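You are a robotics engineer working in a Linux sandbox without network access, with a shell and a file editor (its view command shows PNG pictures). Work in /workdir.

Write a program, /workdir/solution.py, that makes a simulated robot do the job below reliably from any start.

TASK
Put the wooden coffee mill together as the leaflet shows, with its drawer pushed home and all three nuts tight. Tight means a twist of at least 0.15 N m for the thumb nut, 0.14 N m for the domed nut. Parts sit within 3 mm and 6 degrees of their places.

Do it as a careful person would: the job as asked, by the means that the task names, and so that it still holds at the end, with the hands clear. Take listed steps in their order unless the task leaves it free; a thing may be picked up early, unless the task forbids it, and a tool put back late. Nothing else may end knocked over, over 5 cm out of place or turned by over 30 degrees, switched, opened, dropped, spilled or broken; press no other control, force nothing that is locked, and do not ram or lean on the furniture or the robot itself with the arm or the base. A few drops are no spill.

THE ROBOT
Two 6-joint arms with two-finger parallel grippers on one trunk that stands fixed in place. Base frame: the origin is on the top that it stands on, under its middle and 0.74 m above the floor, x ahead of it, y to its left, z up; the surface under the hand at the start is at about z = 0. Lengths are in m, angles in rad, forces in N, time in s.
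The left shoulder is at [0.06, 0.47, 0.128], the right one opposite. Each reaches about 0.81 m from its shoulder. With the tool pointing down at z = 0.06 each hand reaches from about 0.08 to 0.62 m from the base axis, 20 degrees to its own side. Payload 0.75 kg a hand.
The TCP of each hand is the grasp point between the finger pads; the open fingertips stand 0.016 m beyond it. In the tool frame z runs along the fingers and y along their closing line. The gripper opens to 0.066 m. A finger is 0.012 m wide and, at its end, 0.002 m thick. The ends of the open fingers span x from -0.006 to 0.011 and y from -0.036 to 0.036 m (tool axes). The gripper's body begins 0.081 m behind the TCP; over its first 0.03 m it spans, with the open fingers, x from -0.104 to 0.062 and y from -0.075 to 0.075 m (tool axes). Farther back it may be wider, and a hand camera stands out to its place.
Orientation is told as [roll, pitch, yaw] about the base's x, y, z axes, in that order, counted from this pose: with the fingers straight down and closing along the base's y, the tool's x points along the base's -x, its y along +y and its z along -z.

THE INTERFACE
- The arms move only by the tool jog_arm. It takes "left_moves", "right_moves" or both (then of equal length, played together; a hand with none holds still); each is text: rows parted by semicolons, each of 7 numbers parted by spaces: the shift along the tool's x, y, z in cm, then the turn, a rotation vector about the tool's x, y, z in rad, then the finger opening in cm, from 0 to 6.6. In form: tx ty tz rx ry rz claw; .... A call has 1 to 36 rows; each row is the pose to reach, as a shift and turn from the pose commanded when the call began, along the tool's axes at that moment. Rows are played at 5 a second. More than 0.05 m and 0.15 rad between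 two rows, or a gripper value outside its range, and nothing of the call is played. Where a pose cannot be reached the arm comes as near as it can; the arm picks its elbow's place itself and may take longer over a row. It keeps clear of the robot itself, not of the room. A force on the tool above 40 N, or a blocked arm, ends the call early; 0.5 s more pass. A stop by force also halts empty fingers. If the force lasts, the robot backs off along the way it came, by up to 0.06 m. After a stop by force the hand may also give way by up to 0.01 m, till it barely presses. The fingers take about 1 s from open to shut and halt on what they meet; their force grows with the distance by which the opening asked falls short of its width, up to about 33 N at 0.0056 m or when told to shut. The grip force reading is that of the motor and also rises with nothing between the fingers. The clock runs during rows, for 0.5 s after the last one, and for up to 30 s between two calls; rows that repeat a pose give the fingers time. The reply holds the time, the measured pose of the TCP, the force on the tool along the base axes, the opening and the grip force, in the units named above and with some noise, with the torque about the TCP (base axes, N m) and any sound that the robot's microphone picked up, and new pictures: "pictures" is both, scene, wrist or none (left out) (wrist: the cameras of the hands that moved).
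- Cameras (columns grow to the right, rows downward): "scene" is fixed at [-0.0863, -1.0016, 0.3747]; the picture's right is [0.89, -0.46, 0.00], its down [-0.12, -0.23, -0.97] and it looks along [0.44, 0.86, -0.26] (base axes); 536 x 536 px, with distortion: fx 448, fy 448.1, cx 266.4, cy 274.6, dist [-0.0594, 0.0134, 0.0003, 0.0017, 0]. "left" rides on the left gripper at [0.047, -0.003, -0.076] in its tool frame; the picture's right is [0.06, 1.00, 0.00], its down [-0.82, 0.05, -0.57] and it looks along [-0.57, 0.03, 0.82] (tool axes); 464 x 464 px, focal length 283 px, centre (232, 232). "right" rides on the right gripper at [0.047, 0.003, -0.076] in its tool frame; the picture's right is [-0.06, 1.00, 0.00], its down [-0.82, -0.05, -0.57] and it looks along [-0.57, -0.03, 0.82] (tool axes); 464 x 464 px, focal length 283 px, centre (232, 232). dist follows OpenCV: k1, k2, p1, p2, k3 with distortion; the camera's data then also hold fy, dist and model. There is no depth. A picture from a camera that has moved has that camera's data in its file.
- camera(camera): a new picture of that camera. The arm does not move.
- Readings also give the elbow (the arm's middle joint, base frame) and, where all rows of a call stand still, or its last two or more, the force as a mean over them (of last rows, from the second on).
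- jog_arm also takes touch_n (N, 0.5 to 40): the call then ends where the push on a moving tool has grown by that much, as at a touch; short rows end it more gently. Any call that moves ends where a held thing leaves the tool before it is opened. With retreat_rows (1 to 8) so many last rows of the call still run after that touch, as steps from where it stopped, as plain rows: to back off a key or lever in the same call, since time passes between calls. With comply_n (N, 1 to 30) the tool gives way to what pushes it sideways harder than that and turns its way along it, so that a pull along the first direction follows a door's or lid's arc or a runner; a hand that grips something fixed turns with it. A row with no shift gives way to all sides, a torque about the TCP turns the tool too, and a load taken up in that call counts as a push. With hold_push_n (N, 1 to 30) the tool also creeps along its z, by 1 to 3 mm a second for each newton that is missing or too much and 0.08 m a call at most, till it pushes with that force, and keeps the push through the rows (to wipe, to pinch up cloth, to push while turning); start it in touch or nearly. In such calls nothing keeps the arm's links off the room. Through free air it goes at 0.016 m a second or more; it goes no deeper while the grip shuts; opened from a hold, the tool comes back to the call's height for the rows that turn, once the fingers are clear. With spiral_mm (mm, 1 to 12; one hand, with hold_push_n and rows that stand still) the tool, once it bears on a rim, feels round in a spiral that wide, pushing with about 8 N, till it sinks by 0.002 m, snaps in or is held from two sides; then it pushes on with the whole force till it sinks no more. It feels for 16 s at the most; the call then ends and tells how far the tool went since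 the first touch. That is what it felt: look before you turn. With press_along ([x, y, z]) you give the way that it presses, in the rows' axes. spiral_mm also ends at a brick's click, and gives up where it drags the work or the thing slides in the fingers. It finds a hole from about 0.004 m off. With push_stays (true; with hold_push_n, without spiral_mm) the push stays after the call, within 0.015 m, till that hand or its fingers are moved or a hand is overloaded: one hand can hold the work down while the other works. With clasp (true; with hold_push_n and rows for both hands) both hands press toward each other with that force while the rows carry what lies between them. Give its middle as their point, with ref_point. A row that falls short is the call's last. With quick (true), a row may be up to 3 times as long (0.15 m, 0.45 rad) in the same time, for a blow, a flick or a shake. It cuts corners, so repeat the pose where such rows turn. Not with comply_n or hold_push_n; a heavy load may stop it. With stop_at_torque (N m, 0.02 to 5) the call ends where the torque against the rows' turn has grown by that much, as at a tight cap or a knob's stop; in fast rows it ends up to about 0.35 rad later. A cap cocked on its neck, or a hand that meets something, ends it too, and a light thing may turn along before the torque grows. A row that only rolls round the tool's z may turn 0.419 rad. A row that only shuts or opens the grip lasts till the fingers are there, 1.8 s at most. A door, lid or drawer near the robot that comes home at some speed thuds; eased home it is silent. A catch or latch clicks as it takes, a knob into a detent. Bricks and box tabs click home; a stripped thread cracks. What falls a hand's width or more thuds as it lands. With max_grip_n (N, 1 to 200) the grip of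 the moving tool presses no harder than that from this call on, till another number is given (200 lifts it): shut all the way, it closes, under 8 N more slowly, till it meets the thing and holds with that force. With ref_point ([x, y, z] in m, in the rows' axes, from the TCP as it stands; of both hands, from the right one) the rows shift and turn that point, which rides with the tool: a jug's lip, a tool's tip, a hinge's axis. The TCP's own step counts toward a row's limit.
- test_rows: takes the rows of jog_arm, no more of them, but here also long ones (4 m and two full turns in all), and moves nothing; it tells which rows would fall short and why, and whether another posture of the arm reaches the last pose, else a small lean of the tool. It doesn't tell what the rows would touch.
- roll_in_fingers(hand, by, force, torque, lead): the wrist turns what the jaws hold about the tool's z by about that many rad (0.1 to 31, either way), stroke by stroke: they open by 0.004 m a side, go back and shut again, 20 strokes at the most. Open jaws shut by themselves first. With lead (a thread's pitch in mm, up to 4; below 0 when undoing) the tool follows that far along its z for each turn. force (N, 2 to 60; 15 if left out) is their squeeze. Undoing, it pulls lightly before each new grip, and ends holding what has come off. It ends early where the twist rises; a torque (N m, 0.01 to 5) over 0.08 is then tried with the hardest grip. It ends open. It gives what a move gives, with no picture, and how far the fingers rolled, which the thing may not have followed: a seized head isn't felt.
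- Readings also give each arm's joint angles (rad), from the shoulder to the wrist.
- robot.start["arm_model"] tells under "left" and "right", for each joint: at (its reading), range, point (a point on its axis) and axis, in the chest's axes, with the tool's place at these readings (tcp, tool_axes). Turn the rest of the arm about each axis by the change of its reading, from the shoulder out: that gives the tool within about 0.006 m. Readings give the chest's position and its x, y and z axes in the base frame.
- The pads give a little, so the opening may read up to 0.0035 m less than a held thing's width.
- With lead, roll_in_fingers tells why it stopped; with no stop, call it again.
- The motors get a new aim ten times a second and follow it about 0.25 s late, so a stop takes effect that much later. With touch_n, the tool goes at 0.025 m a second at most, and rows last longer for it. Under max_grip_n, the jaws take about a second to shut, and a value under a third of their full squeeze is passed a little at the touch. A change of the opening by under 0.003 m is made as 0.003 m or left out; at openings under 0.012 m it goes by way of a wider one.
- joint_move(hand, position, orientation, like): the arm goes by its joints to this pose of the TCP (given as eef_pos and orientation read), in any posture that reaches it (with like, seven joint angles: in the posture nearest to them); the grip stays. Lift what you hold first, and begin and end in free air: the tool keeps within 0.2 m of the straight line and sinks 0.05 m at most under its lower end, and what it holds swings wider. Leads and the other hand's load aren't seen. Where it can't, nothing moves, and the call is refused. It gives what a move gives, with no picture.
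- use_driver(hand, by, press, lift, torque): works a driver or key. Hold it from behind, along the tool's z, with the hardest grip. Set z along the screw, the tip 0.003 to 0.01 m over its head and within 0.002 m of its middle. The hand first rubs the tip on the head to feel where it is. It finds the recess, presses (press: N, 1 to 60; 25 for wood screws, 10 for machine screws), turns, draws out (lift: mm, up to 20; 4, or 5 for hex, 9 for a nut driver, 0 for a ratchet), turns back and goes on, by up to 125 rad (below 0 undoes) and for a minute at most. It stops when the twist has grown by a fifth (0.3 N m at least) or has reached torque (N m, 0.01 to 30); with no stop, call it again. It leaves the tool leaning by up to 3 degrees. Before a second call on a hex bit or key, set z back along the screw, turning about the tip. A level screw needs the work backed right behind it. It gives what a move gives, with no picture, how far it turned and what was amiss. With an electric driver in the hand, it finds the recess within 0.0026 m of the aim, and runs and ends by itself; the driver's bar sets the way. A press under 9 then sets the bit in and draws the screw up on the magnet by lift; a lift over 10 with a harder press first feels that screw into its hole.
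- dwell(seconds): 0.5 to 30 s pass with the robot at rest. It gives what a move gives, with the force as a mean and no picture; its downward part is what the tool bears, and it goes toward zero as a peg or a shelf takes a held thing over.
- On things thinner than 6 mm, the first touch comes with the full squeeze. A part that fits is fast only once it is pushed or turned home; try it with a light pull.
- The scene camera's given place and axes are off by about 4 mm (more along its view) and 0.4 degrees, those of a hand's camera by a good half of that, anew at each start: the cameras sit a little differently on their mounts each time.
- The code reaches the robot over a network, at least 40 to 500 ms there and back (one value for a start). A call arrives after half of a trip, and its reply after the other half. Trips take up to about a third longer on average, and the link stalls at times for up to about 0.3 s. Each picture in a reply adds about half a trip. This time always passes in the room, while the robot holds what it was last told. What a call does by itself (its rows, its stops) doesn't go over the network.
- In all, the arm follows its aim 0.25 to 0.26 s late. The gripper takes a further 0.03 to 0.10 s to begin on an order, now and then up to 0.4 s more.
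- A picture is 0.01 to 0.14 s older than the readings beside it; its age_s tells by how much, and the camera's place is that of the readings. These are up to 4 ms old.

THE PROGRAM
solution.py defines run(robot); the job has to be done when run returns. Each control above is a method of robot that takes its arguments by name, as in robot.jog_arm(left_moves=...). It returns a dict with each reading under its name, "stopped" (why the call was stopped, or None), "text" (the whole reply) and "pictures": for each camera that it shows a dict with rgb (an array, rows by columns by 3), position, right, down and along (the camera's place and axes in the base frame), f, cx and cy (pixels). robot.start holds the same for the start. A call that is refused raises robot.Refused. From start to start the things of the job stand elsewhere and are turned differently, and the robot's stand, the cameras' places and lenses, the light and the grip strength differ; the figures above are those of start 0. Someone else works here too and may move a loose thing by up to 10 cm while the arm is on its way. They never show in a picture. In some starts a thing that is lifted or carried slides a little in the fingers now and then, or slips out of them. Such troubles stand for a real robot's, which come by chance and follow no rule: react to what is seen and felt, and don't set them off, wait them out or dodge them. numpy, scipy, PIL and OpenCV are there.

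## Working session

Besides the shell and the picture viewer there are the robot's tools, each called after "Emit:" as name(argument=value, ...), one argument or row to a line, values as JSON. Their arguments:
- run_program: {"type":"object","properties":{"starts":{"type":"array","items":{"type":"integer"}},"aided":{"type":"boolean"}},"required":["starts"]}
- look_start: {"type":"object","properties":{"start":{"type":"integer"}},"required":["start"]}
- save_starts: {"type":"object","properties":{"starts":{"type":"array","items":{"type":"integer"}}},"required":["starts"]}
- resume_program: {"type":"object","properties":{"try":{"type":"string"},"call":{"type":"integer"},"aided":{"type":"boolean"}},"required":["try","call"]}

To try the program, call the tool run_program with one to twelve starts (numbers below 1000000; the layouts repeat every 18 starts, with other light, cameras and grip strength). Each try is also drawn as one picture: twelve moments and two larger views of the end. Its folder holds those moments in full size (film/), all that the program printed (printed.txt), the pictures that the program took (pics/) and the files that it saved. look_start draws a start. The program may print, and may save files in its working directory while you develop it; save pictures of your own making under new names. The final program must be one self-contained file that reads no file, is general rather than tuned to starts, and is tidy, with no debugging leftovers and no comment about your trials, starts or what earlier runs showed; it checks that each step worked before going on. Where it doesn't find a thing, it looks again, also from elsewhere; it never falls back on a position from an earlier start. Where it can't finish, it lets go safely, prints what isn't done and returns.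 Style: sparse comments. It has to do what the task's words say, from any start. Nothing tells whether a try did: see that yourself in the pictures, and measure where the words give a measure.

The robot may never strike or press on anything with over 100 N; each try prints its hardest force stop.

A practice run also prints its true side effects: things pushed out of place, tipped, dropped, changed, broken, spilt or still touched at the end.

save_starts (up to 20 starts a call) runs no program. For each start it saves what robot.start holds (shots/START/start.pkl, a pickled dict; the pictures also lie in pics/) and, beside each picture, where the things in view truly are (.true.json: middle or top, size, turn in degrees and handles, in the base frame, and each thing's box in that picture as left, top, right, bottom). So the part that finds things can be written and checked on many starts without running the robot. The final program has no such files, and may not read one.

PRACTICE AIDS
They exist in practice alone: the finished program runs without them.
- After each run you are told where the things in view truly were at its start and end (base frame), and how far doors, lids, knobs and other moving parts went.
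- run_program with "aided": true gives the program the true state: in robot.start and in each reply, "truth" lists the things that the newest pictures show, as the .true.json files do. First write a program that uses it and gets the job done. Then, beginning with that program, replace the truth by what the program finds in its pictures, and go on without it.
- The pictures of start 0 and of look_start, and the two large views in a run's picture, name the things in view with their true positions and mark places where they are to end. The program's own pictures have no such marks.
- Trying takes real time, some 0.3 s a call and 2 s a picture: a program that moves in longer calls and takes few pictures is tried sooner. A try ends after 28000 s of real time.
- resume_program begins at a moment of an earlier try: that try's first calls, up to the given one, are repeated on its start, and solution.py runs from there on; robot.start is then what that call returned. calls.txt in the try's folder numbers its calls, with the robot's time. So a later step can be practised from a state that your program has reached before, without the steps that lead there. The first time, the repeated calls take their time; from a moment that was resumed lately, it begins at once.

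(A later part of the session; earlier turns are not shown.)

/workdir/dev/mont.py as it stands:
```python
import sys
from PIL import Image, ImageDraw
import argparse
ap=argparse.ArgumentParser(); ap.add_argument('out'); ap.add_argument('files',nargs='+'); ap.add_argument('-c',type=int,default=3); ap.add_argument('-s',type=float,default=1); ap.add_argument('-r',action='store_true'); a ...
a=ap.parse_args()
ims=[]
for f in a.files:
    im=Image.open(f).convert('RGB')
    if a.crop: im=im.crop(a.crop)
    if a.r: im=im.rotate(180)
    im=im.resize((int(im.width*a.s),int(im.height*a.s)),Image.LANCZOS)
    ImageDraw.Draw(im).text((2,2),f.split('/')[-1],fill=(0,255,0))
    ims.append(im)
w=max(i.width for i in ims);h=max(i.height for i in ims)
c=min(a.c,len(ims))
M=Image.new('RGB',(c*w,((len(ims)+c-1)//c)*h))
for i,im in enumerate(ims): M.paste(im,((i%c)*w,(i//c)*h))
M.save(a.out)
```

View /workdir/v/a.png

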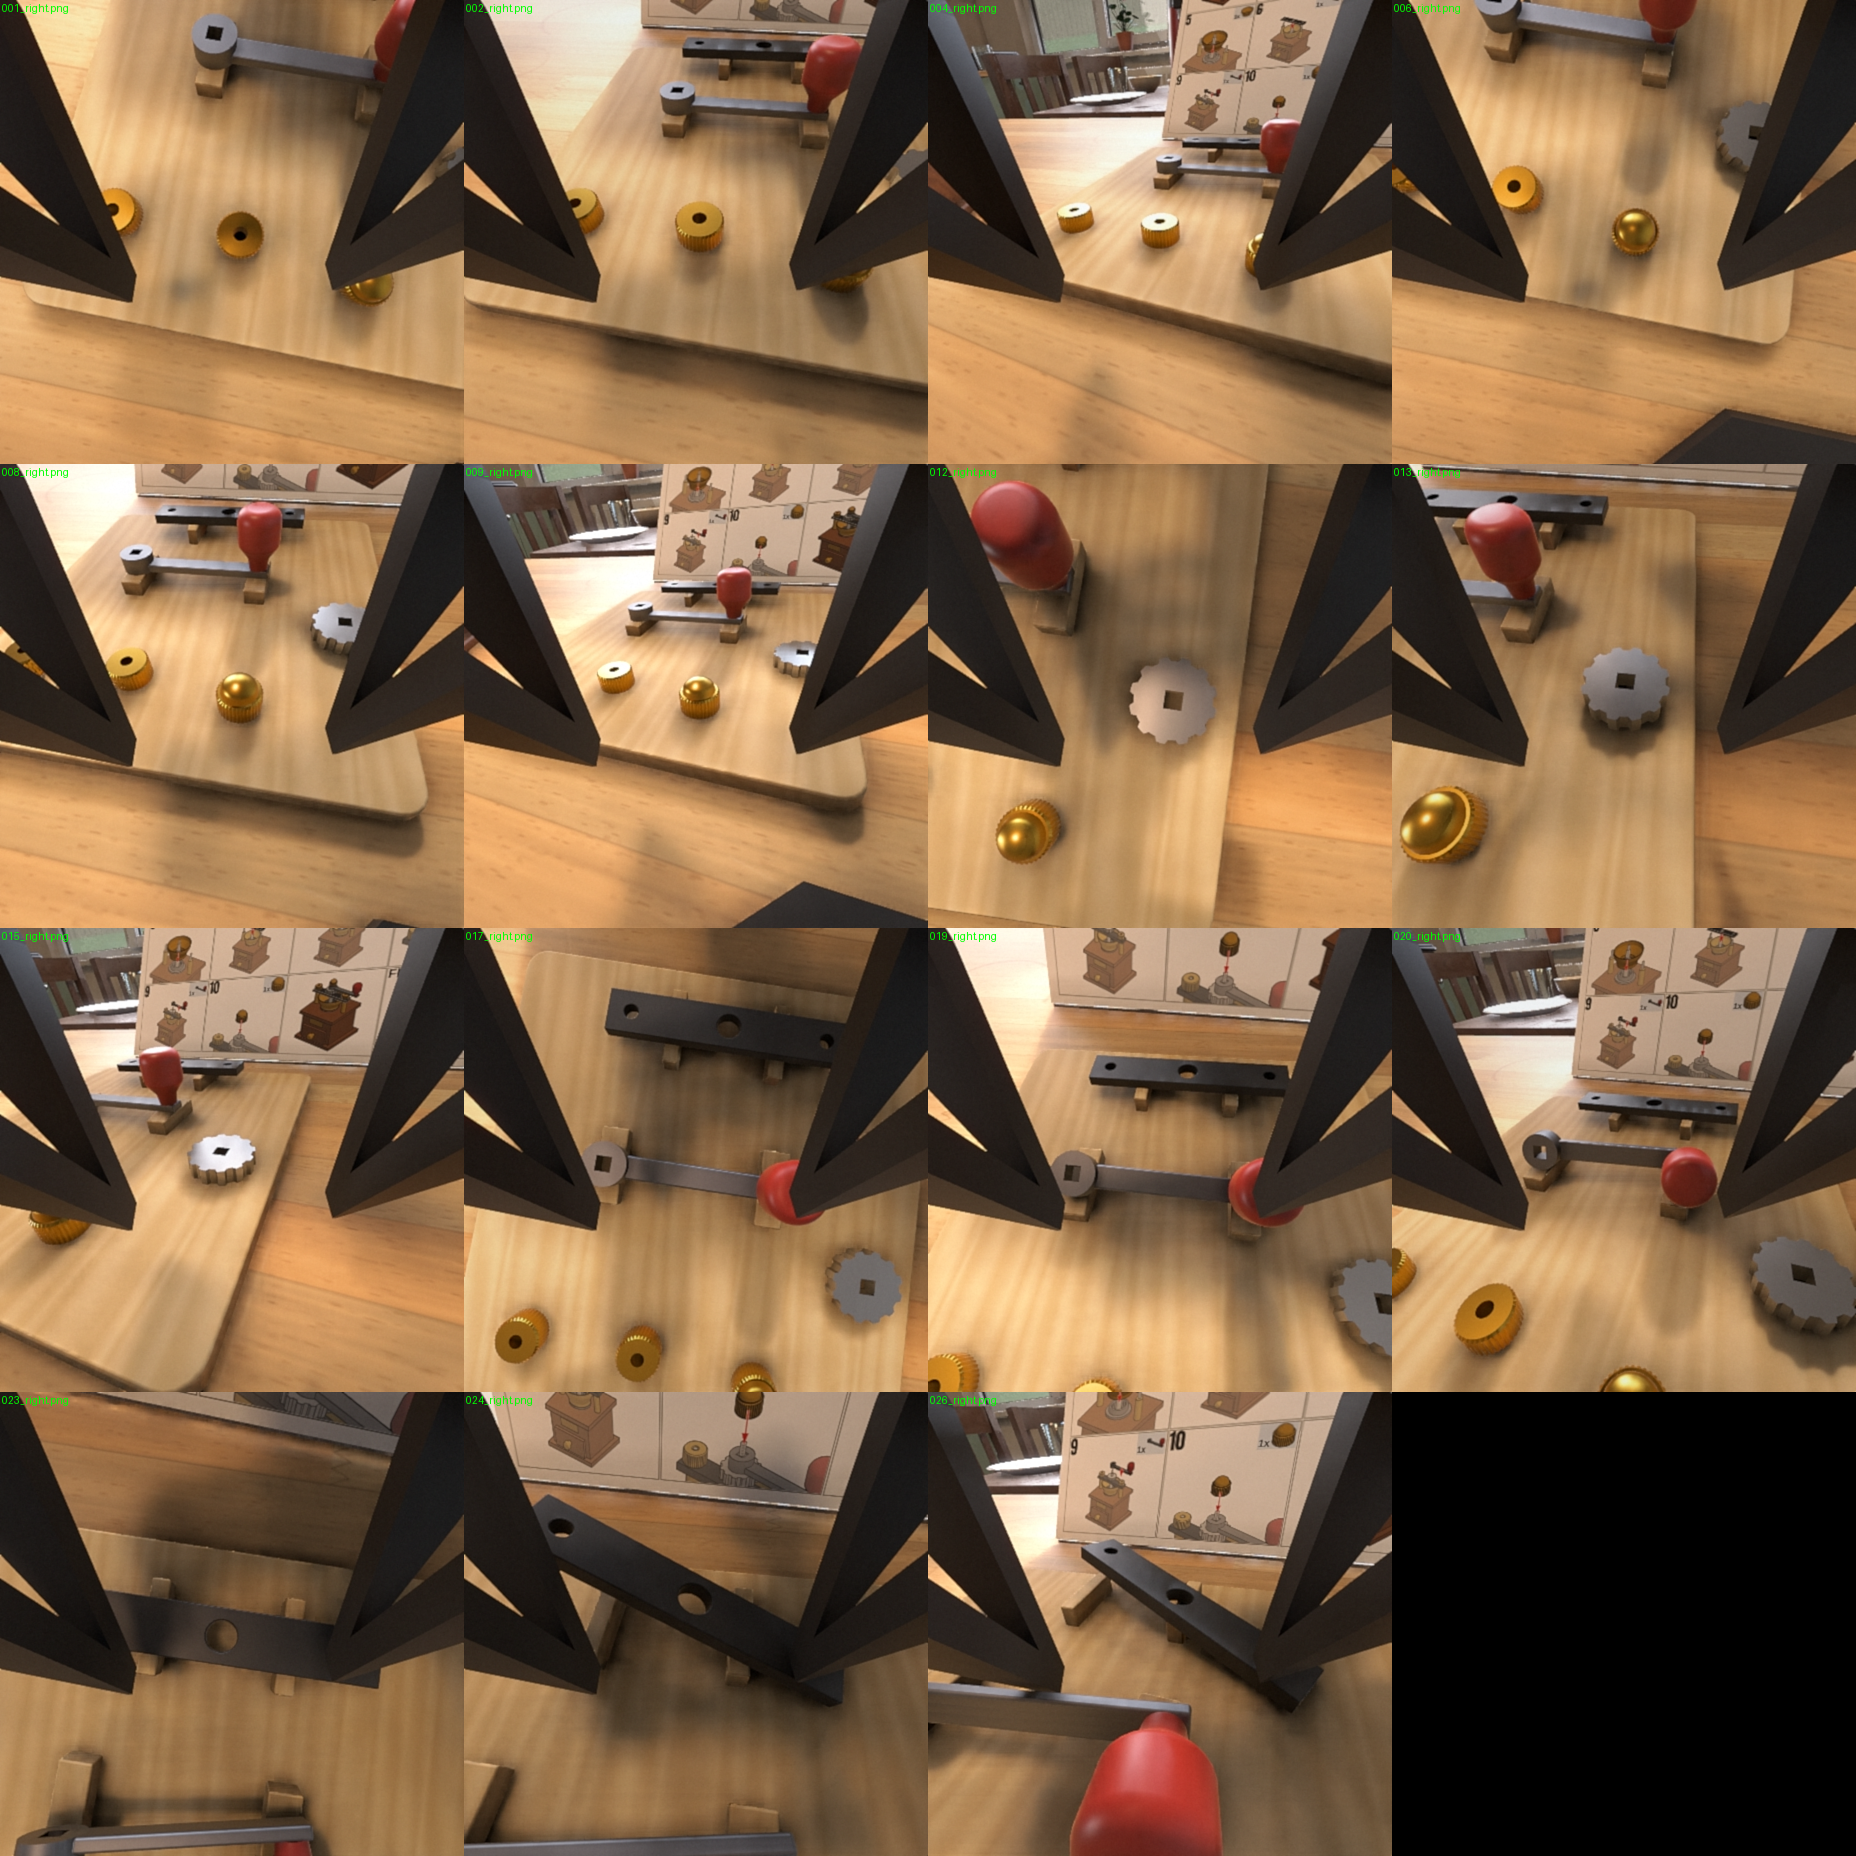

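```bash
cd /workdir; python3 dev/mont.py v/a.png $(ls runs/003_start13/pics/0*_left.png | tail -n +2| head -17) -r -c 5 -s 0.85
```

```text
(no output)
```

View /workdir/v/a.png

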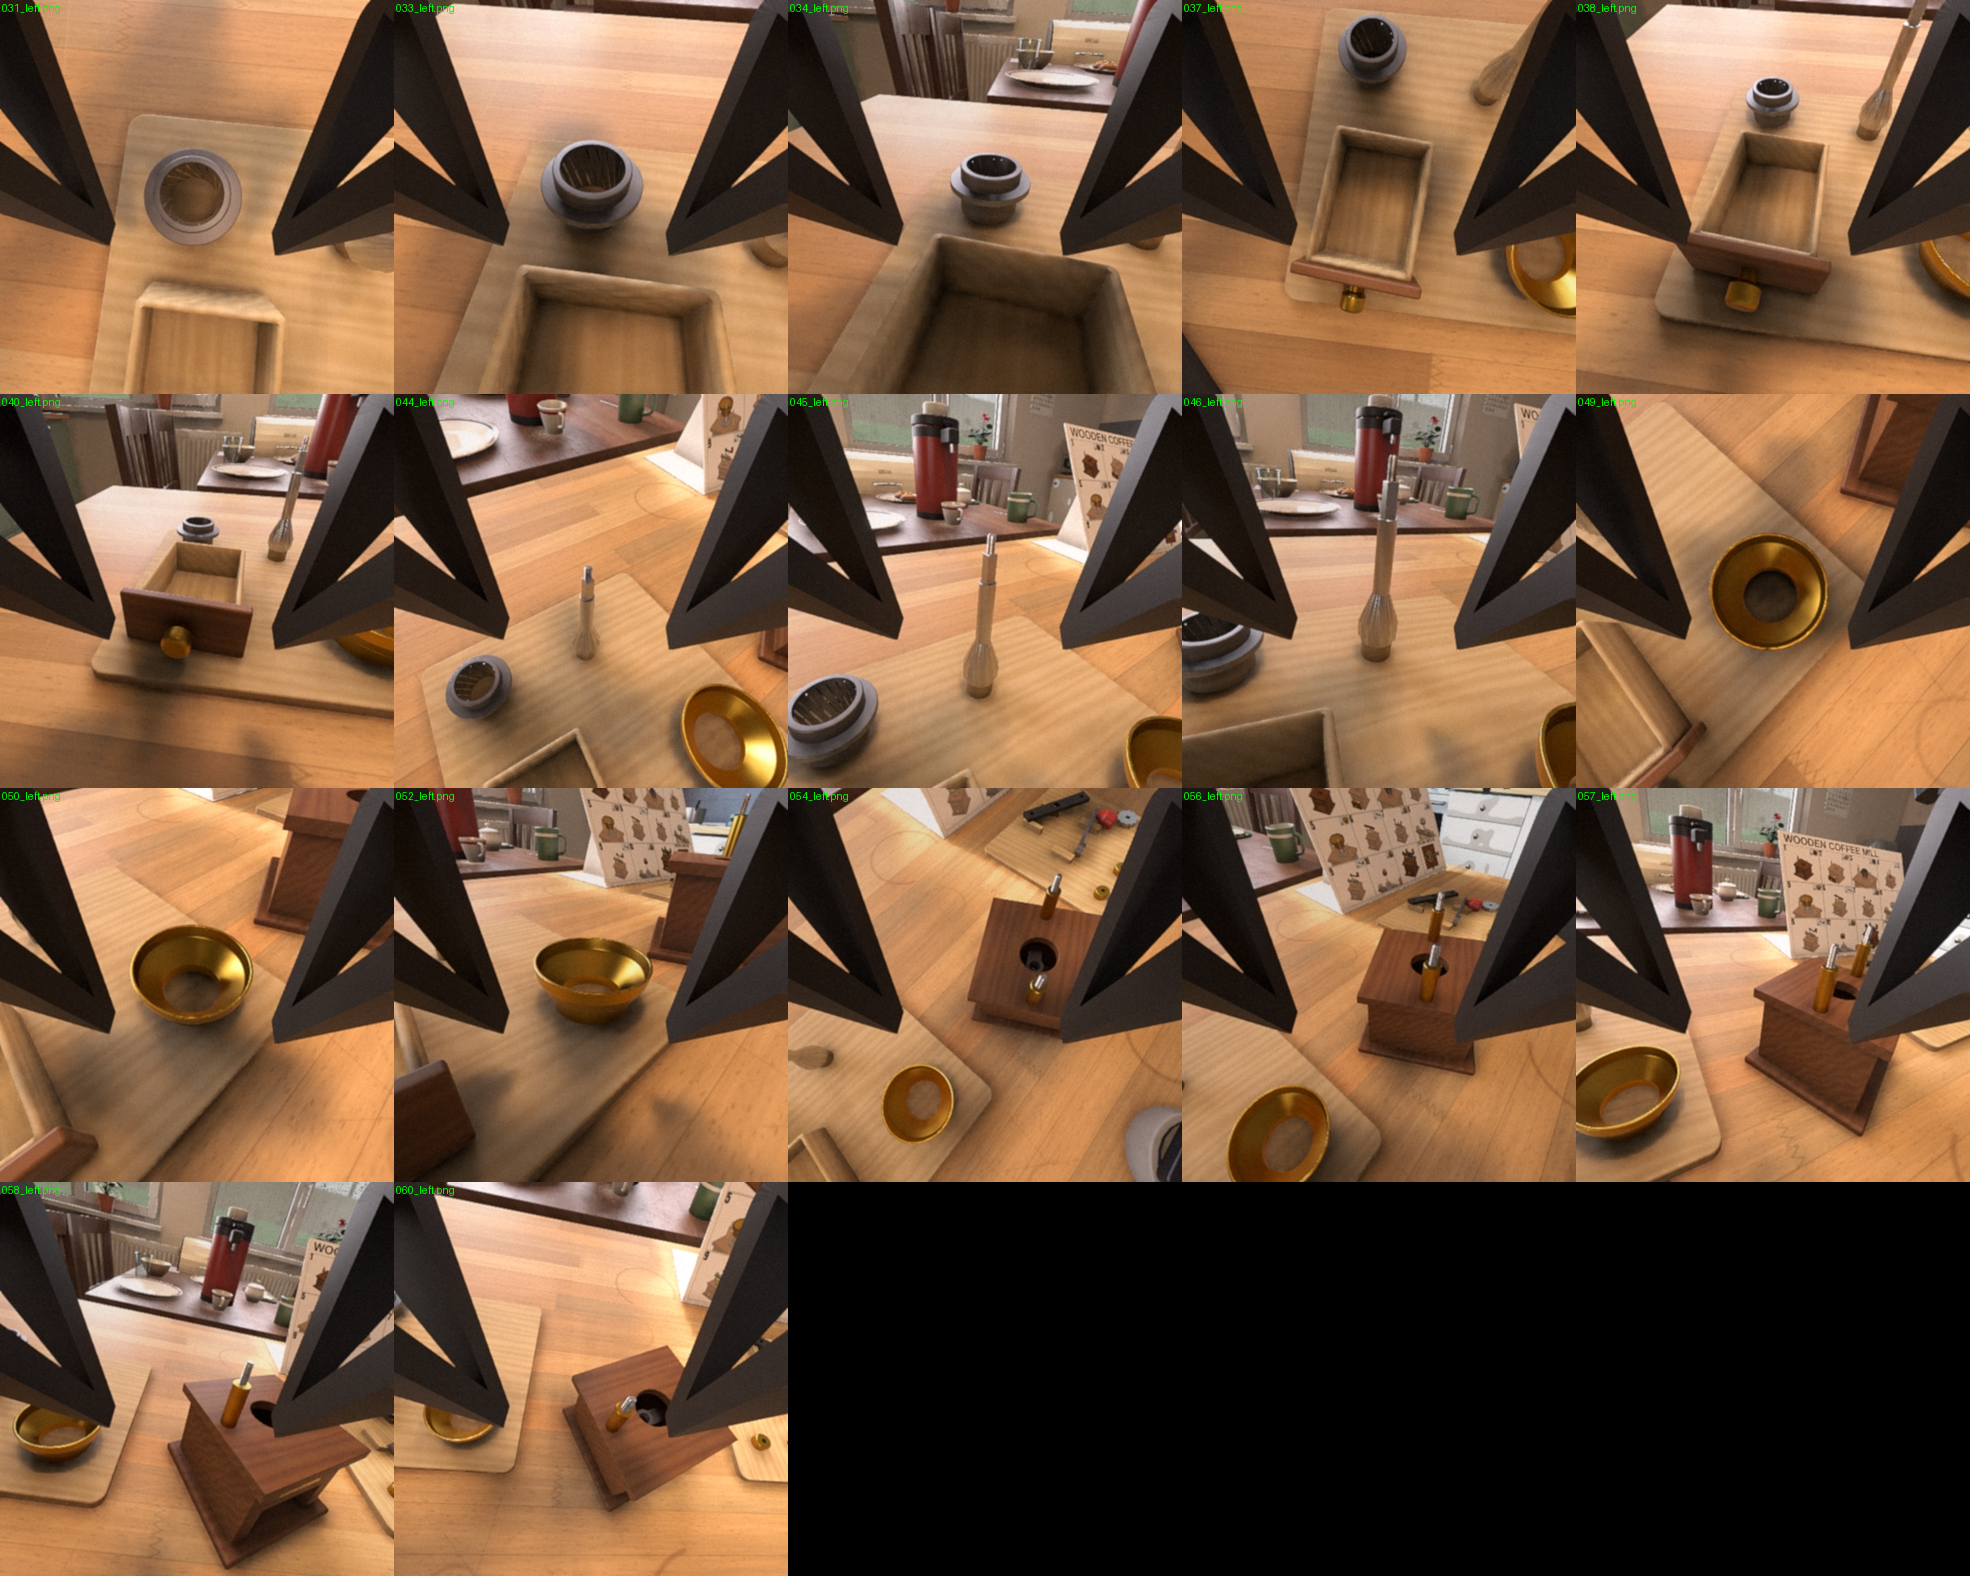

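```bash
cd /workdir; python3 -c "
import pickle
L=pickle.load(open('runs/003_start13/log.pkl','rb'))
prev={}
for i,(n,p,R,a) in enumerate(L):
    for k,t in enumerate(a.get('truth') or []):
        if t['name']=='thumb nut': continue
        v=(t['centre'],t['yaw'],t['tilt'])
        if t['name'] in prev and prev[t['name']]!=v: print(i+1,a['time_s'],n,a[n+'_eef_pos'],t['name'],prev[t['name']],v)
        prev[t['name']]=v
print([ (i+1, 'truth' in a) for i,(n,p,R,a) in enumerate(L)][:8])
print(L[22][3]['truth'][:3])
"; python3 dev/mont.py v/a.png runs/003_start13/pics/0{45,46}_left.png -r -c 2 -s 4 --crop 140 120 330 420
```

```text
14 30.8 right [0.314, -0.33, 0.0755] mill crank ([0.337, -0.324, 0.04], -90.0, 0) ([0.329, -0.325, 0.042], -90.0, 25)
15 32.8 right [0.2772, -0.358, 0.0685] mill crank ([0.329, -0.325, 0.042], -90.0, 25) ([0.325, -0.328, 0.034], -81.0, 73)
18 39.4 right [0.3973, -0.3449, 0.0409] shaft bridge ([0.415, -0.33, 0.026], -90.0, 0) ([0.415, -0.339, 0.034], -103.0, 21)
18 39.4 right [0.3973, -0.3449, 0.0409] box mill leaflet ([0.612, -0.407, 0.133], -93.0, 0) ([0.613, -0.407, 0.133], -93.0, 0)
19 41.4 right [0.3601, -0.3639, 0.0391] shaft bridge ([0.415, -0.339, 0.034], -103.0, 21) ([0.404, -0.358, 0.027], -117.0, 13)
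19 41.4 right [0.3601, -0.3639, 0.0391] mill crank ([0.325, -0.328, 0.034], -81.0, 73) ([0.317, -0.335, 0.034], -78.0, 74)
20 42.9 right [0.3615, -0.3632, 0.0851] shaft bridge ([0.404, -0.358, 0.027], -117.0, 13) ([0.404, -0.357, 0.026], -116.0, 0)
20 42.9 right [0.3615, -0.3632, 0.0851] mill crank ([0.317, -0.335, 0.034], -78.0, 74) ([0.314, -0.345, 0.022], -76.0, 100)
25 54.3 left [0.3264, 0.2839, 0.0604] grounds drawer ([0.279, 0.27, 0.031], -90.0, 0) ([0.26, 0.272, 0.031], -95.0, 0)
26 55.7 left [0.3231, 0.2848, 0.1063] grounds drawer ([0.26, 0.272, 0.031], -95.0, 0) ([0.259, 0.272, 0.031], -95.0, 0)
[(1, True), (2, True), (3, True), (4, True), (5, True), (6, True), (7, True), (8, True)]
[{'name': 'mill box', 'centre': [0.243, -0.061, 0.077], 'size': [0.132, 0.134, 0.153], 'yaw': -63.0, 'tilt': 0, 'foot_top_z': [0.0, 0.153]}, {'name': 'grounds drawer', 'centre': [0.279, 0.27, 0.031], 'size': [0.086, 0.126, 0.042], 'yaw': -90.0, 'tilt': 0, 'foot_top_z': [0.01, 0.052]}, {'name': 'burr ring', 'centre': [0.395, 0.285, 0.027], 'size': [0.054, 0.054, 0.034], 'yaw': -90.0, 'tilt': 0, 'foot_top_z': [0.01, 0.044]}]
```

View /workdir/v/a.png

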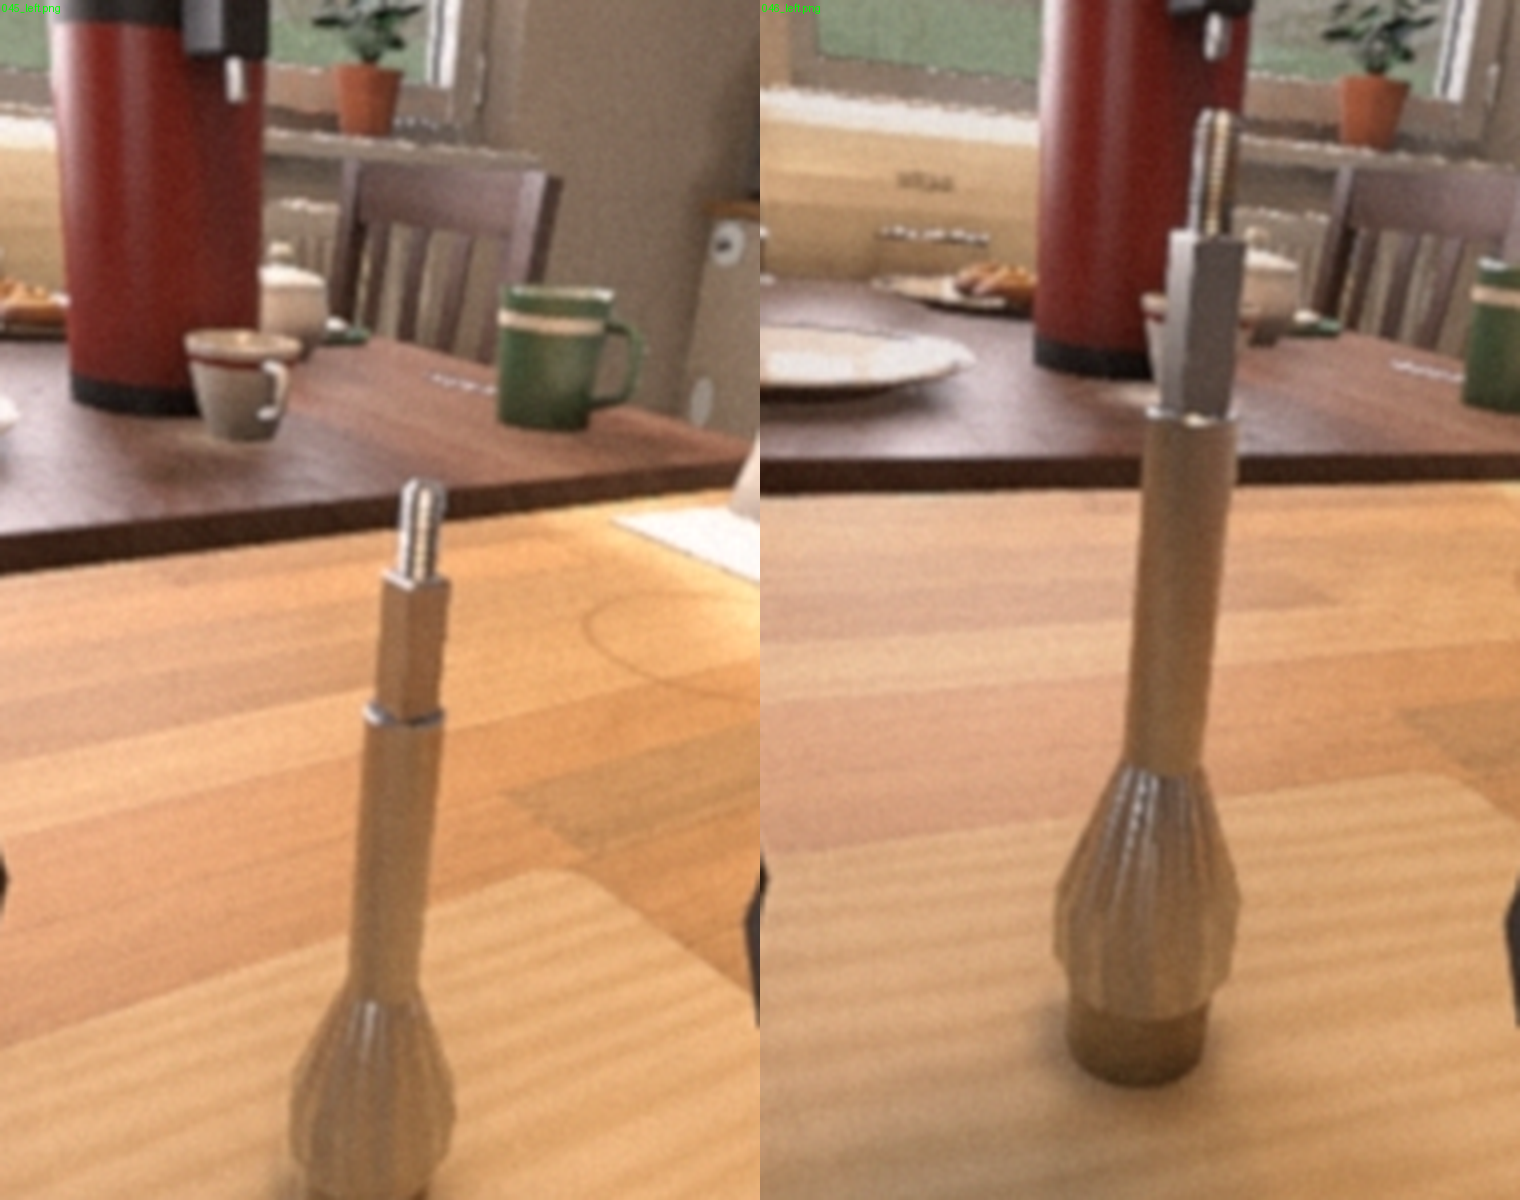

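```bash
cd /workdir; cat > dev/kin.py <<'EOF'
class Kin:
    """Forward and inverse kinematics of one arm, in the base frame."""
    USED = [0, 1, 3, 4, 5, 6]

    def __init__(self, model, chest):
        u = self.USED
        self.q0 = np.array(model['at'])[u]
        self.lo, self.hi = np.array(model['range'])[u].T
        self.points = np.array(model['point'])[u] + chest
        axes = np.array(model['axis'])[u]
        self.axes = axes / np.linalg.norm(axes, axis=1, keepdims=True)
        self.tool = pose(Rot.from_matrix(np.array(model['tool_axes']).T).as_matrix(), np.array(model['tcp']) + chest)

    def fk(self, q):
        T, axes, points = np.eye(4), [], []
        for a, p, d in zip(self.axes, self.points, q - self.q0):
            axes.append(T[:3, :3] @ a)
            points.append(apply(T, p))
            R = rotation(a * d)
            T = T @ pose(R, p - R @ p)
        T = T @ self.tool
        axes = np.array(axes)
        return T, np.hstack([np.cross(axes, T[:3, 3] - np.array(points)), axes]).T

    def ik(self, goal, q):
        q = np.array(q, float)
        for _ in range(60):
            T, J = self.fk(q)
            e = difference(goal, T)
            if np.abs(e).max() < 1e-6:
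                break
            dq = np.linalg.solve(J.T @ J + 1e-5 * np.eye(6), J.T @ e)
            q = np.clip(q + dq * min(1, 0.3 / np.abs(dq).max()), self.lo, self.hi)
        return q, np.abs(e).max() < 1e-4
EOF
cat > dev/geo.py <<'EOF'
import cv2
import numpy as np
from scipy.spatial.transform import Rotation as Rot

DOWN = np.diag([-1.0, 1.0, -1.0])


def rotation(v):
    return cv2.Rodrigues(np.asarray(v, float))[0]


def rotvec(R):
    return Rot.from_matrix(R).as_rotvec()


def pose(R=None, p=(0, 0, 0)):
    T = np.eye(4)
    if R is not None:
        T[:3, :3] = R
    T[:3, 3] = p
    return T


def shift(x=0.0, y=0.0, z=0.0):
    return pose(None, (x, y, z))


def spin(yaw, p=(0, 0, 0)):
    return pose(rotation((0, 0, yaw)), p)


def inv(T):
    return pose(T[:3, :3].T, -T[:3, :3].T @ T[:3, 3])


def apply(T, p):
    return np.asarray(p, float) @ T[:3, :3].T + T[:3, 3]


def difference(A, B):
    """Shift and turn, in the outer frame's axes, that take B to A."""
    return np.r_[A[:3, 3] - B[:3, 3], rotvec(A[:3, :3] @ B[:3, :3].T)]


def moved(T, d):
    return pose(rotation(d[3:]) @ T[:3, :3], T[:3, 3] + d[:3])


def yaw_of(T):
    return np.arctan2(T[1, 0] - T[0, 1], T[0, 0] + T[1, 1])


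def tilt_of(T):
    return np.arccos(np.clip(T[2, 2], -1, 1))


def wrap(a, period=2 * np.pi):
    return (a + period / 2) % period - period / 2


def norm(v):
    return float(np.linalg.norm(v))


def tool_pose(p, yaw=0.0, lean=0.0):
    """Fingers down, camera side facing along yaw, fingertips leaning forward by lean."""
    return pose(rotation((0, 0, yaw)) @ rotation((0, -lean, 0)) @ DOWN, p)


def read_pose(reply, hand):
    return pose(Rot.from_euler('xyz', reply[hand + '_orientation']).as_matrix() @ DOWN, reply[hand + '_eef_pos'])


EOF
cat > dev/t1.py <<'EOF'
import pickle
exec(open('dev/geo.py').read()); exec(open('dev/kin.py').read())
np.set_printoptions(precision=4,suppress=True,linewidth=200)
st=pickle.load(open('shots/13/start.pkl','rb'))
K={h:Kin(st['arm_model'][h],np.array(st['chest position'])) for h in ('left','right')}
L=pickle.load(open('runs/003_start13/log.pkl','rb'))
for i,(n,p,R,a) in enumerate(L):
    q=np.array(a[n+'_joint angles'])[Kin.USED]
    T,J=K[n].fk(q); M=read_pose(a,n)
    qc,ok=K[n].ik(pose(R,p),q)
    s=''
    if a.get('pictures') and n in a['pictures']:
        c=a['pictures'][n]; C=pose(np.array([c['right'],c['down'],c['along']]).T,c['position']); X=inv(M)@C
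        s=f"{X[:3,3]} {rotvec(X[:3,:3])}"
    if i<7 or 21<i<39: print(i+1,difference(M,T)*1000,(q-qc).round(3),s)
EOF
python3 dev/t1.py
```

```text
1 [-0.1474  0.2247 -0.1205  0.5022  0.8695  0.2193] [-0.003 -0.013 -0.002 -0.004  0.003 -0.001] [ 0.0469  0.0026 -0.0743] [-0.4689 -0.4969  1.5745]
2 [ 0.503   0.1008  0.1503  2.3974 -0.1117 -2.3398] [-0.005  0.016 -0.005  0.005  0.003 -0.01 ] [ 0.0476  0.0029 -0.0744] [-0.468  -0.4984  1.5747]
3 [ 0.0332 -0.055  -0.1931 -0.0793  0.2613 -0.1482] [-0.004  0.005 -0.003 -0.003 -0.003 -0.003] [ 0.0477  0.003  -0.0746] [-0.4688 -0.4975  1.5755]
4 [-0.059   0.1511 -0.152   0.6581  1.2117  0.6056] [-0.007  0.     0.014 -0.002 -0.009 -0.003] 
5 [ 0.1693 -0.0578 -0.1682 -0.5153 -0.906   0.672 ] [ 0.002 -0.01   0.006  0.002 -0.005 -0.002] [ 0.0469  0.003  -0.0744] [-0.4703 -0.4958  1.5749]
6 [ 0.2649 -0.1878  0.425   1.0603  0.6211  0.078 ] [-0.     0.013 -0.004  0.004  0.    -0.007] [ 0.0476  0.003  -0.0739] [-0.4693 -0.499   1.5752]
7 [-0.0097 -0.162  -0.127  -0.814   0.8116 -0.6629] [ 0.008  0.208 -0.075 -0.002 -0.027  0.071] [ 0.0477  0.003  -0.0749] [-0.4694 -0.4969  1.5769]
23 [-0.1691 -0.0624  0.0632 -0.7948 -0.8182 -1.371 ] [ 0.004 -0.002  0.003 -0.011 -0.004  0.007] [ 0.0471 -0.0024 -0.0764] [-0.4898 -0.46    1.4595]
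24 [-0.1998 -0.5171  0.0429 -0.9473 -0.3652 -1.5313] [-0.003  0.029 -0.008 -0.008  0.004  0.002] [ 0.0469 -0.002  -0.0765] [-0.4897 -0.4598  1.4604]
25 [-0.2024 -0.2013  0.0355 -1.5171  0.176  -0.7307] [-0.003  0.026 -0.007 -0.011  0.002  0.008] [ 0.0463 -0.002  -0.0763] [-0.4907 -0.46    1.4608]
26 [-0.0084  0.0569  0.2729 -0.8353  0.3292  1.3361] [ 0.004  0.024  0.011 -0.014 -0.005  0.015] 
27 [-0.0886 -0.3136  0.1012 -1.1041  0.0598  0.6864] [ 0.003 -0.008  0.008 -0.009 -0.007  0.004] [ 0.0471 -0.0025 -0.0767] [-0.4917 -0.4606  1.4612]
28 [ 0.1592 -0.1288  0.1498 -1.2406  0.3636  1.2682] [ 0.005  0.023 -0.005 -0.013  0.006  0.012] [ 0.0466 -0.0021 -0.0767] [-0.4907 -0.4614  1.461 ]
29 [ 0.2121 -0.4911  0.4299 -2.5617 -0.2324 -0.9902] [ 0.003  0.024 -0.007 -0.004  0.005  0.005] [ 0.0466 -0.0022 -0.0765] [-0.4906 -0.4598  1.4608]
30 [ 0.0949 -0.0395 -0.2643  0.5531 -0.6406 -0.499 ] [ 0.005  0.023  0.005 -0.008  0.005  0.01 ] 
31 [-0.0965  0.1368  0.0967  0.2467  1.0046  0.8819] [ 0.008 -0.002  0.007 -0.008 -0.007  0.009] 
32 [-0.1824  0.0001  0.1668  0.0012  1.1339 -0.3128] [ 0.006  0.001 -0.01  -0.01   0.007  0.008] [ 0.0472 -0.0023 -0.0764] [-0.49   -0.4608  1.4593]
33 [ 0.1875  0.0086 -0.1278  0.4202 -0.4662 -1.5221] [ 0.003  0.024 -0.002 -0.012 -0.001  0.01 ] [ 0.0468 -0.0024 -0.0767] [-0.4899 -0.4606  1.46  ]
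34 [-0.3249  0.2936 -0.5902  2.1678  2.1291 -0.5681] [-0.003 -0.    -0.009 -0.009  0.002 -0.   ] [ 0.0467 -0.0022 -0.0764] [-0.4902 -0.4613  1.4602]
35 [ 0.024  -0.082   0.4229 -1.4138 -0.3856 -0.5278] [ 0.003 -0.005  0.012 -0.012 -0.003  0.008] 
36 [-0.0102 -0.2936  0.3029 -0.5244 -0.8403  1.3903] [-0.004 -0.006  0.012 -0.013 -0.003  0.003] [ 0.0479 -0.0023 -0.0762] [-0.4903 -0.4613  1.4614]
37 [-0.3833 -0.2903 -0.0656 -0.283   0.4419  0.5997] [-0.002  0.027 -0.008 -0.008  0.012 -0.001] [ 0.0475 -0.002  -0.0764] [-0.489  -0.4603  1.4615]
38 [-0.0498 -0.2654 -0.1463  0.6987  1.3276  0.718 ] [-0.003  0.025 -0.007 -0.019  0.009  0.011] [ 0.0474 -0.0021 -0.0765] [-0.4897 -0.4615  1.4603]
39 [ 0.0309  0.0139 -0.5392  1.2649 -0.1338 -1.5334] [ 0.001  0.001 -0.003 -0.01   0.006  0.002] 
```

```bash
cd /workdir; cat > dev/arm0.py <<'EOF'
import pickle, time
np.set_printoptions(precision=4,suppress=True,linewidth=200)
LOG=[]
class Arm:
    def __init__(s, robot, name):
        s.robot, s.name, s.last = robot, name, robot.start
        s.kin = Kin(robot.start['arm_model'][name], np.array(robot.start['chest position']))
        s.cmd = read_pose(robot.start, name); s.grip = 0.066
        c = robot.start['pictures'][name]
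        s.mount = inv(s.cmd) @ pose(np.array([c['right'],c['down'],c['along']]).T, c['position'])
    @property
    def T(s): return read_pose(s.last, s.name)
    @property
    def q(s): return np.array(s.last[s.name+'_joint angles'])[Kin.USED]
    def play(s, poses, tag='', **kw):
        rows=[]
        for T in poses:
            D = inv(s.cmd) @ T
            rows.append(' '.join('%.4f'%v for v in np.r_[D[:3,3]*100, rotvec(D[:3,:3]), s.grip*100]))
        s.last = s.robot.jog_arm(**{s.name+'_moves': '; '.join(rows)}, **kw)
        s.cmd = poses[-1]
        extra=[l for l in s.last['text'].split('\n') if not l.startswith(('left_','right_','time_s','chest','truth'))and 'allow a turn' not in l]
        if extra or s.last['stopped']:
            print(len(LOG)+1, 'NOTE', s.last['stopped'], extra)
        if s.last['stopped'] or 'out of reach' in s.last['text']: s.cmd = s.T
        LOG.append((s.name, tag, s.cmd, s.last))
        return s.last
    def move(s, T, grip=None, step=0.03, hold=2, **kw):
        if grip is not None: s.grip = grip
        d = difference(T, s.cmd)
        n = int(max(1, np.ceil(norm(d[:3])/step), np.ceil(norm(d[3:])/0.12)))
        return s.play([moved(s.cmd, d*k/n) for k in list(range(1,n+1))+[n]*hold], **kw)
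    def view_pose(s, target, yaw, tilt, dist):
        T = tool_pose((0,0,0), yaw, tilt-0.607); C = T @ s.mount
        T[:3,3] = np.array(target) - dist*C[:3,2] - C[:3,3]
        return T
    def look(s, target, yaw, tilt, dist, tag=''):
        T = s.view_pose(target, yaw, tilt, dist)
        if not s.kin.ik(T, s.q)[1]:
            print('unreachable', s.name, yaw, tilt, dist); return
        return s.move(T, hold=3, pictures='wrist', tag=tag)
def truth(reply):
    T={}
    for t in reply['truth']: T[t['name'] if t['name'] not in T else t['name']+'2']=t
    return T
def dump(robot): pickle.dump((robot.start,LOG), open('log.pkl','wb'))
EOF
cat dev/geo.py dev/kin.py dev/arm0.py > solution.py; cat >> solution.py <<'EOF'
def run(robot):
    T=truth(robot.start)
    r = Arm(robot,'right'); l = Arm(robot,'left')
    b=np.array(T['mill box']['centre']); 
    l.move(tool_pose([0.3,0.3,0.25],-0.5))
    for arm,sg in ((r,1),(l,-1)):
        arm.move(tool_pose([0.22,b[1]-sg*0.15,0.24],sg*0.8))
        for yaw,tilt,d,z in ((1.2,0.3,0.2,0.1),(1.2,0.7,0.23,0.1),(1.6,0.7,0.23,0.1),(2.1,0.7,0.23,0.1),(2.6,0.6,0.23,0.1),(1.2,0.45,0.2,0.1),(0.7,0.6,0.22,0.1),(0.3,0.6,0.22,0.1),(0.0,0.5,0.2,0.1),(0.3,0.9,0.24,0.09),(0.5,1.1,0.24,0.07),(0.6,1.3,0.24,0.06),(1.0,1.3,0.24,0.07),(1.2,1.1,0.24,0.1)):
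            arm.look([b[0],b[1],z], sg*yaw, tilt, d, 'box')
        arm.move(tool_pose([0.22,b[1]-sg*0.2,0.22],sg*0.8))
        # small steps
        for ax in range(3):
            base=arm.cmd.copy(); p0=arm.T[:3,3]
            for k in (2,4,6,8,10,8,6,4,2,0,-2,-4,-6,0):
                d=np.zeros(6); d[ax]=k/1000
                arm.move(moved(base,d),hold=1,tag='step')
                if sg>0: print(ax,k,((arm.T[:3,3]-p0)*1000).round(1), arm.last[arm.name+'_ft_force'])
        p0=arm.T[:3,3]
        for k in range(3):
            arm.last=robot.dwell(seconds=3); print('dwell',((arm.T[:3,3]-p0)*1000).round(1))
        arm.move(tool_pose([0.3,-sg*0.33,0.25],sg*0.3))
        for g in (0.066,0.04,0.022,0.0):
            arm.move(arm.cmd,grip=g,hold=4,pictures='wrist',tag='fingers')
        arm.grip=0.066
    dump(robot)
EOF
```

```text
(no output)
```

Emit:
run_program(
  starts=[1],
  aided=true,
)

```text
start 1: the program ran to its end; ended at 210 s after 132 calls; force stops 0; side effects: none; picture: runs/004_start1/film.png
truly, at the start (base frame, m): mill box middle [0.231, -0.03, 0.077], turned -102.0 degrees; grounds drawer middle [0.279, 0.267, 0.031], turned -89.0 degrees; burr ring middle [0.395, 0.285, 0.027], turned -89.0 degrees; burr shaft middle [0.382, 0.184, 0.075], turned -89.0 degrees; brass hopper middle [0.253, 0.132, 0.027], turned -89.0 degrees; shaft bridge middle [0.417, -0.333, 0.026], turned -89.0 degrees; notched collar middle [0.298, -0.424, 0.015], turned -89.0 degrees; mill crank middle [0.339, -0.327, 0.04], turned -89.0 degrees; domed nut middle [0.237, -0.375, 0.02], turned -89.0 degrees; thumb nut middle [0.246, -0.255, 0.016], turned -89.0 degrees; thumb nut middle [0.246, -0.315, 0.016], turned -89.0 degrees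; mill fittings board middle [0.327, -0.334, 0.011], turned -89.0 degrees; box mill leaflet middle [0.578, -0.438, 0.133], turned -92.0 degrees; mill parts board middle [0.321, 0.203, 0.012], turned -89.0 degrees
truly, at the end (base frame, m): mill box middle [0.231, -0.03, 0.077], turned -102.0 degrees; grounds drawer middle [0.279, 0.267, 0.031], turned -89.0 degrees; burr ring middle [0.395, 0.285, 0.027], turned -89.0 degrees; burr shaft middle [0.382, 0.184, 0.075], turned -89.0 degrees; brass hopper middle [0.253, 0.132, 0.027], turned -89.0 degrees; shaft bridge middle [0.417, -0.333, 0.026], turned -89.0 degrees; notched collar middle [0.298, -0.424, 0.015], turned -89.0 degrees; mill crank middle [0.339, -0.327, 0.04], turned -89.0 degrees; domed nut middle [0.237, -0.375, 0.02], turned -89.0 degrees; thumb nut middle [0.246, -0.255, 0.016], turned -89.0 degrees; thumb nut middle [0.246, -0.315, 0.016], turned -89.0 degrees; mill fittings board middle [0.327, -0.334, 0.011], turned -89.0 degrees; mill parts board middle [0.321, 0.203, 0.012], turned -89.0 degrees; box mill leaflet middle [0.578, -0.438, 0.133], turned -92.0 degrees
0 2 [ 1.4 -0.1  0.6] [-3.8, -4.6, -5.1]
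0 4 [3.8 0.  1. ] [-5.0, -4.7, -4.7]
0 6 [5.8 1.  1.3] [-5.1, -5.5, -4.3]
0 8 [8.1 0.3 0.9] [-4.7, -5.3, -3.4]
0 10 [9.5 0.4 0.8] [-4.0, -4.2, -3.4]
0 8 [9.6 0.4 0.8] [-1.6, -2.1, -0.7]
0 6 [8.  1.4 0.9] [2.0, 0.9, 1.2]
0 4 [6.6 1.9 0.6] [2.1, 1.5, 0.9]
0 2 [5.  2.9 0.6] [2.7, 2.7, 1.9]
0 0 [ 3.2  3.2 -0.5] [3.7, 4.2, 2.4]
0 -2 [ 1.2  4.1 -0.9] [4.4, 4.2, 0.6]
0 -4 [-0.5  4.1 -1.7] [5.3, 6.1, 1.6]
0 -6 [-2.   4.4 -2.1] [6.3, 6.3, 1.6]
0 0 [ 0.8  2.5 -2.2] [1.8, 3.3, 0.3]
1 2 [0.  0.  0.2] [-1.1, -1.4, -2.9]
1 4 [0.1 0.5 1.1] [-1.5, -4.5, -4.4]
1 6 [0.3 2.3 3.2] [-2.8, -6.3, -4.5]
1 8 [-0.2  4.7  3.7] [-3.0, -6.5, -3.9]
1 10 [-0.6  6.6  3.8] [-3.4, -5.9, -3.5]
1 8 [-0.5  6.7  3.9] [-1.0, -1.6, -2.6]
1 6 [0.3 6.2 3.8] [0.6, 1.8, 0.7]
1 4 [1.5 5.1 3.5] [2.0, 4.8, 2.4]
1 2 [1.5 3.4 1.6] [2.9, 6.3, 2.5]
1 0 [1.2 2.4 0.4] [3.7, 6.4, 2.6]
1 -2 [ 1.1  0.6 -0.2] [4.2, 7.5, 1.8]
1 -4 [ 1.8 -1.7 -0.7] [4.2, 7.4, 2.3]
1 -6 [ 0.7 -3.8 -0.9] [4.0, 8.0, 2.6]
1 0 [-0.4 -2.3  0.2] [-0.3, -3.1, -4.0]
2 2 [0.5 0.7 2.8] [-1.8, -3.8, -5.4]
2 4 [0.3 0.9 4.2] [-1.5, -4.0, -5.7]
2 6 [0.6 0.9 5.8] [-1.7, -3.3, -5.2]
2 8 [0.6 0.6 8.1] [-2.6, -3.7, -4.8]
2 10 [ 0.6  0.5 10.5] [-2.0, -2.8, -4.7]
2 8 [ 0.6  0.6 10.6] [0.4, 0.5, 1.0]
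2 6 [1.  1.4 9.3] [1.6, 4.1, 4.6]
2 4 [1.1 1.3 8.1] [2.8, 2.9, 3.9]
2 2 [1.1 1.4 5.9] [1.7, 1.8, 4.1]
2 0 [0.8 1.6 4.3] [2.7, 1.7, 3.9]
2 -2 [0.8 1.8 2.9] [1.3, 3.3, 4.1]
2 -4 [0.8 1.8 0.2] [1.8, 2.0, 4.0]
2 -6 [ 1.2  2.1 -0.3] [1.0, 2.4, 4.0]
2 0 [0.5 1.2 1.5] [-3.1, -3.6, -4.8]
dwell [0.2 0.4 0.8]
dwell [0.4 0.5 1.1]
dwell [0.4 0.5 1.3]
unreachable left -1.2 0.3 0.2
dwell [ 0.6 -0.3  0.7]
dwell [ 0.8 -0.7  1.6]
dwell [ 0.9 -0.8  2. ]
```

```bash
cd /workdir; ls runs/004_start1/pics/*.png | tr '\n' ' ' | sed 's#runs/004_start1/pics/##g'; python3 dev/mont.py v/a.png $(ls runs/004_start1/pics/*_right.png | tail -n +2) $(ls runs/004_start1/pics/*_left.png | tail -n 6) -r -c 6 -s 0.7
```

```text
000_left.png 000_right.png 000_scene.png 003_right.png 005_right.png 006_right.png 007_right.png 009_right.png 010_right.png 012_right.png 013_right.png 014_right.png 016_right.png 017_right.png 018_right.png 020_right.png 021_right.png 080_right.png 081_right.png 083_right.png 084_right.png 087_left.png 088_left.png 089_left.png 091_left.png 092_left.png 094_left.png 095_left.png 096_left.png 098_left.png 099_left.png 100_left.png 101_left.png 103_left.png 157_left.png 159_left.png 160_left.png 161_left.png 
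```

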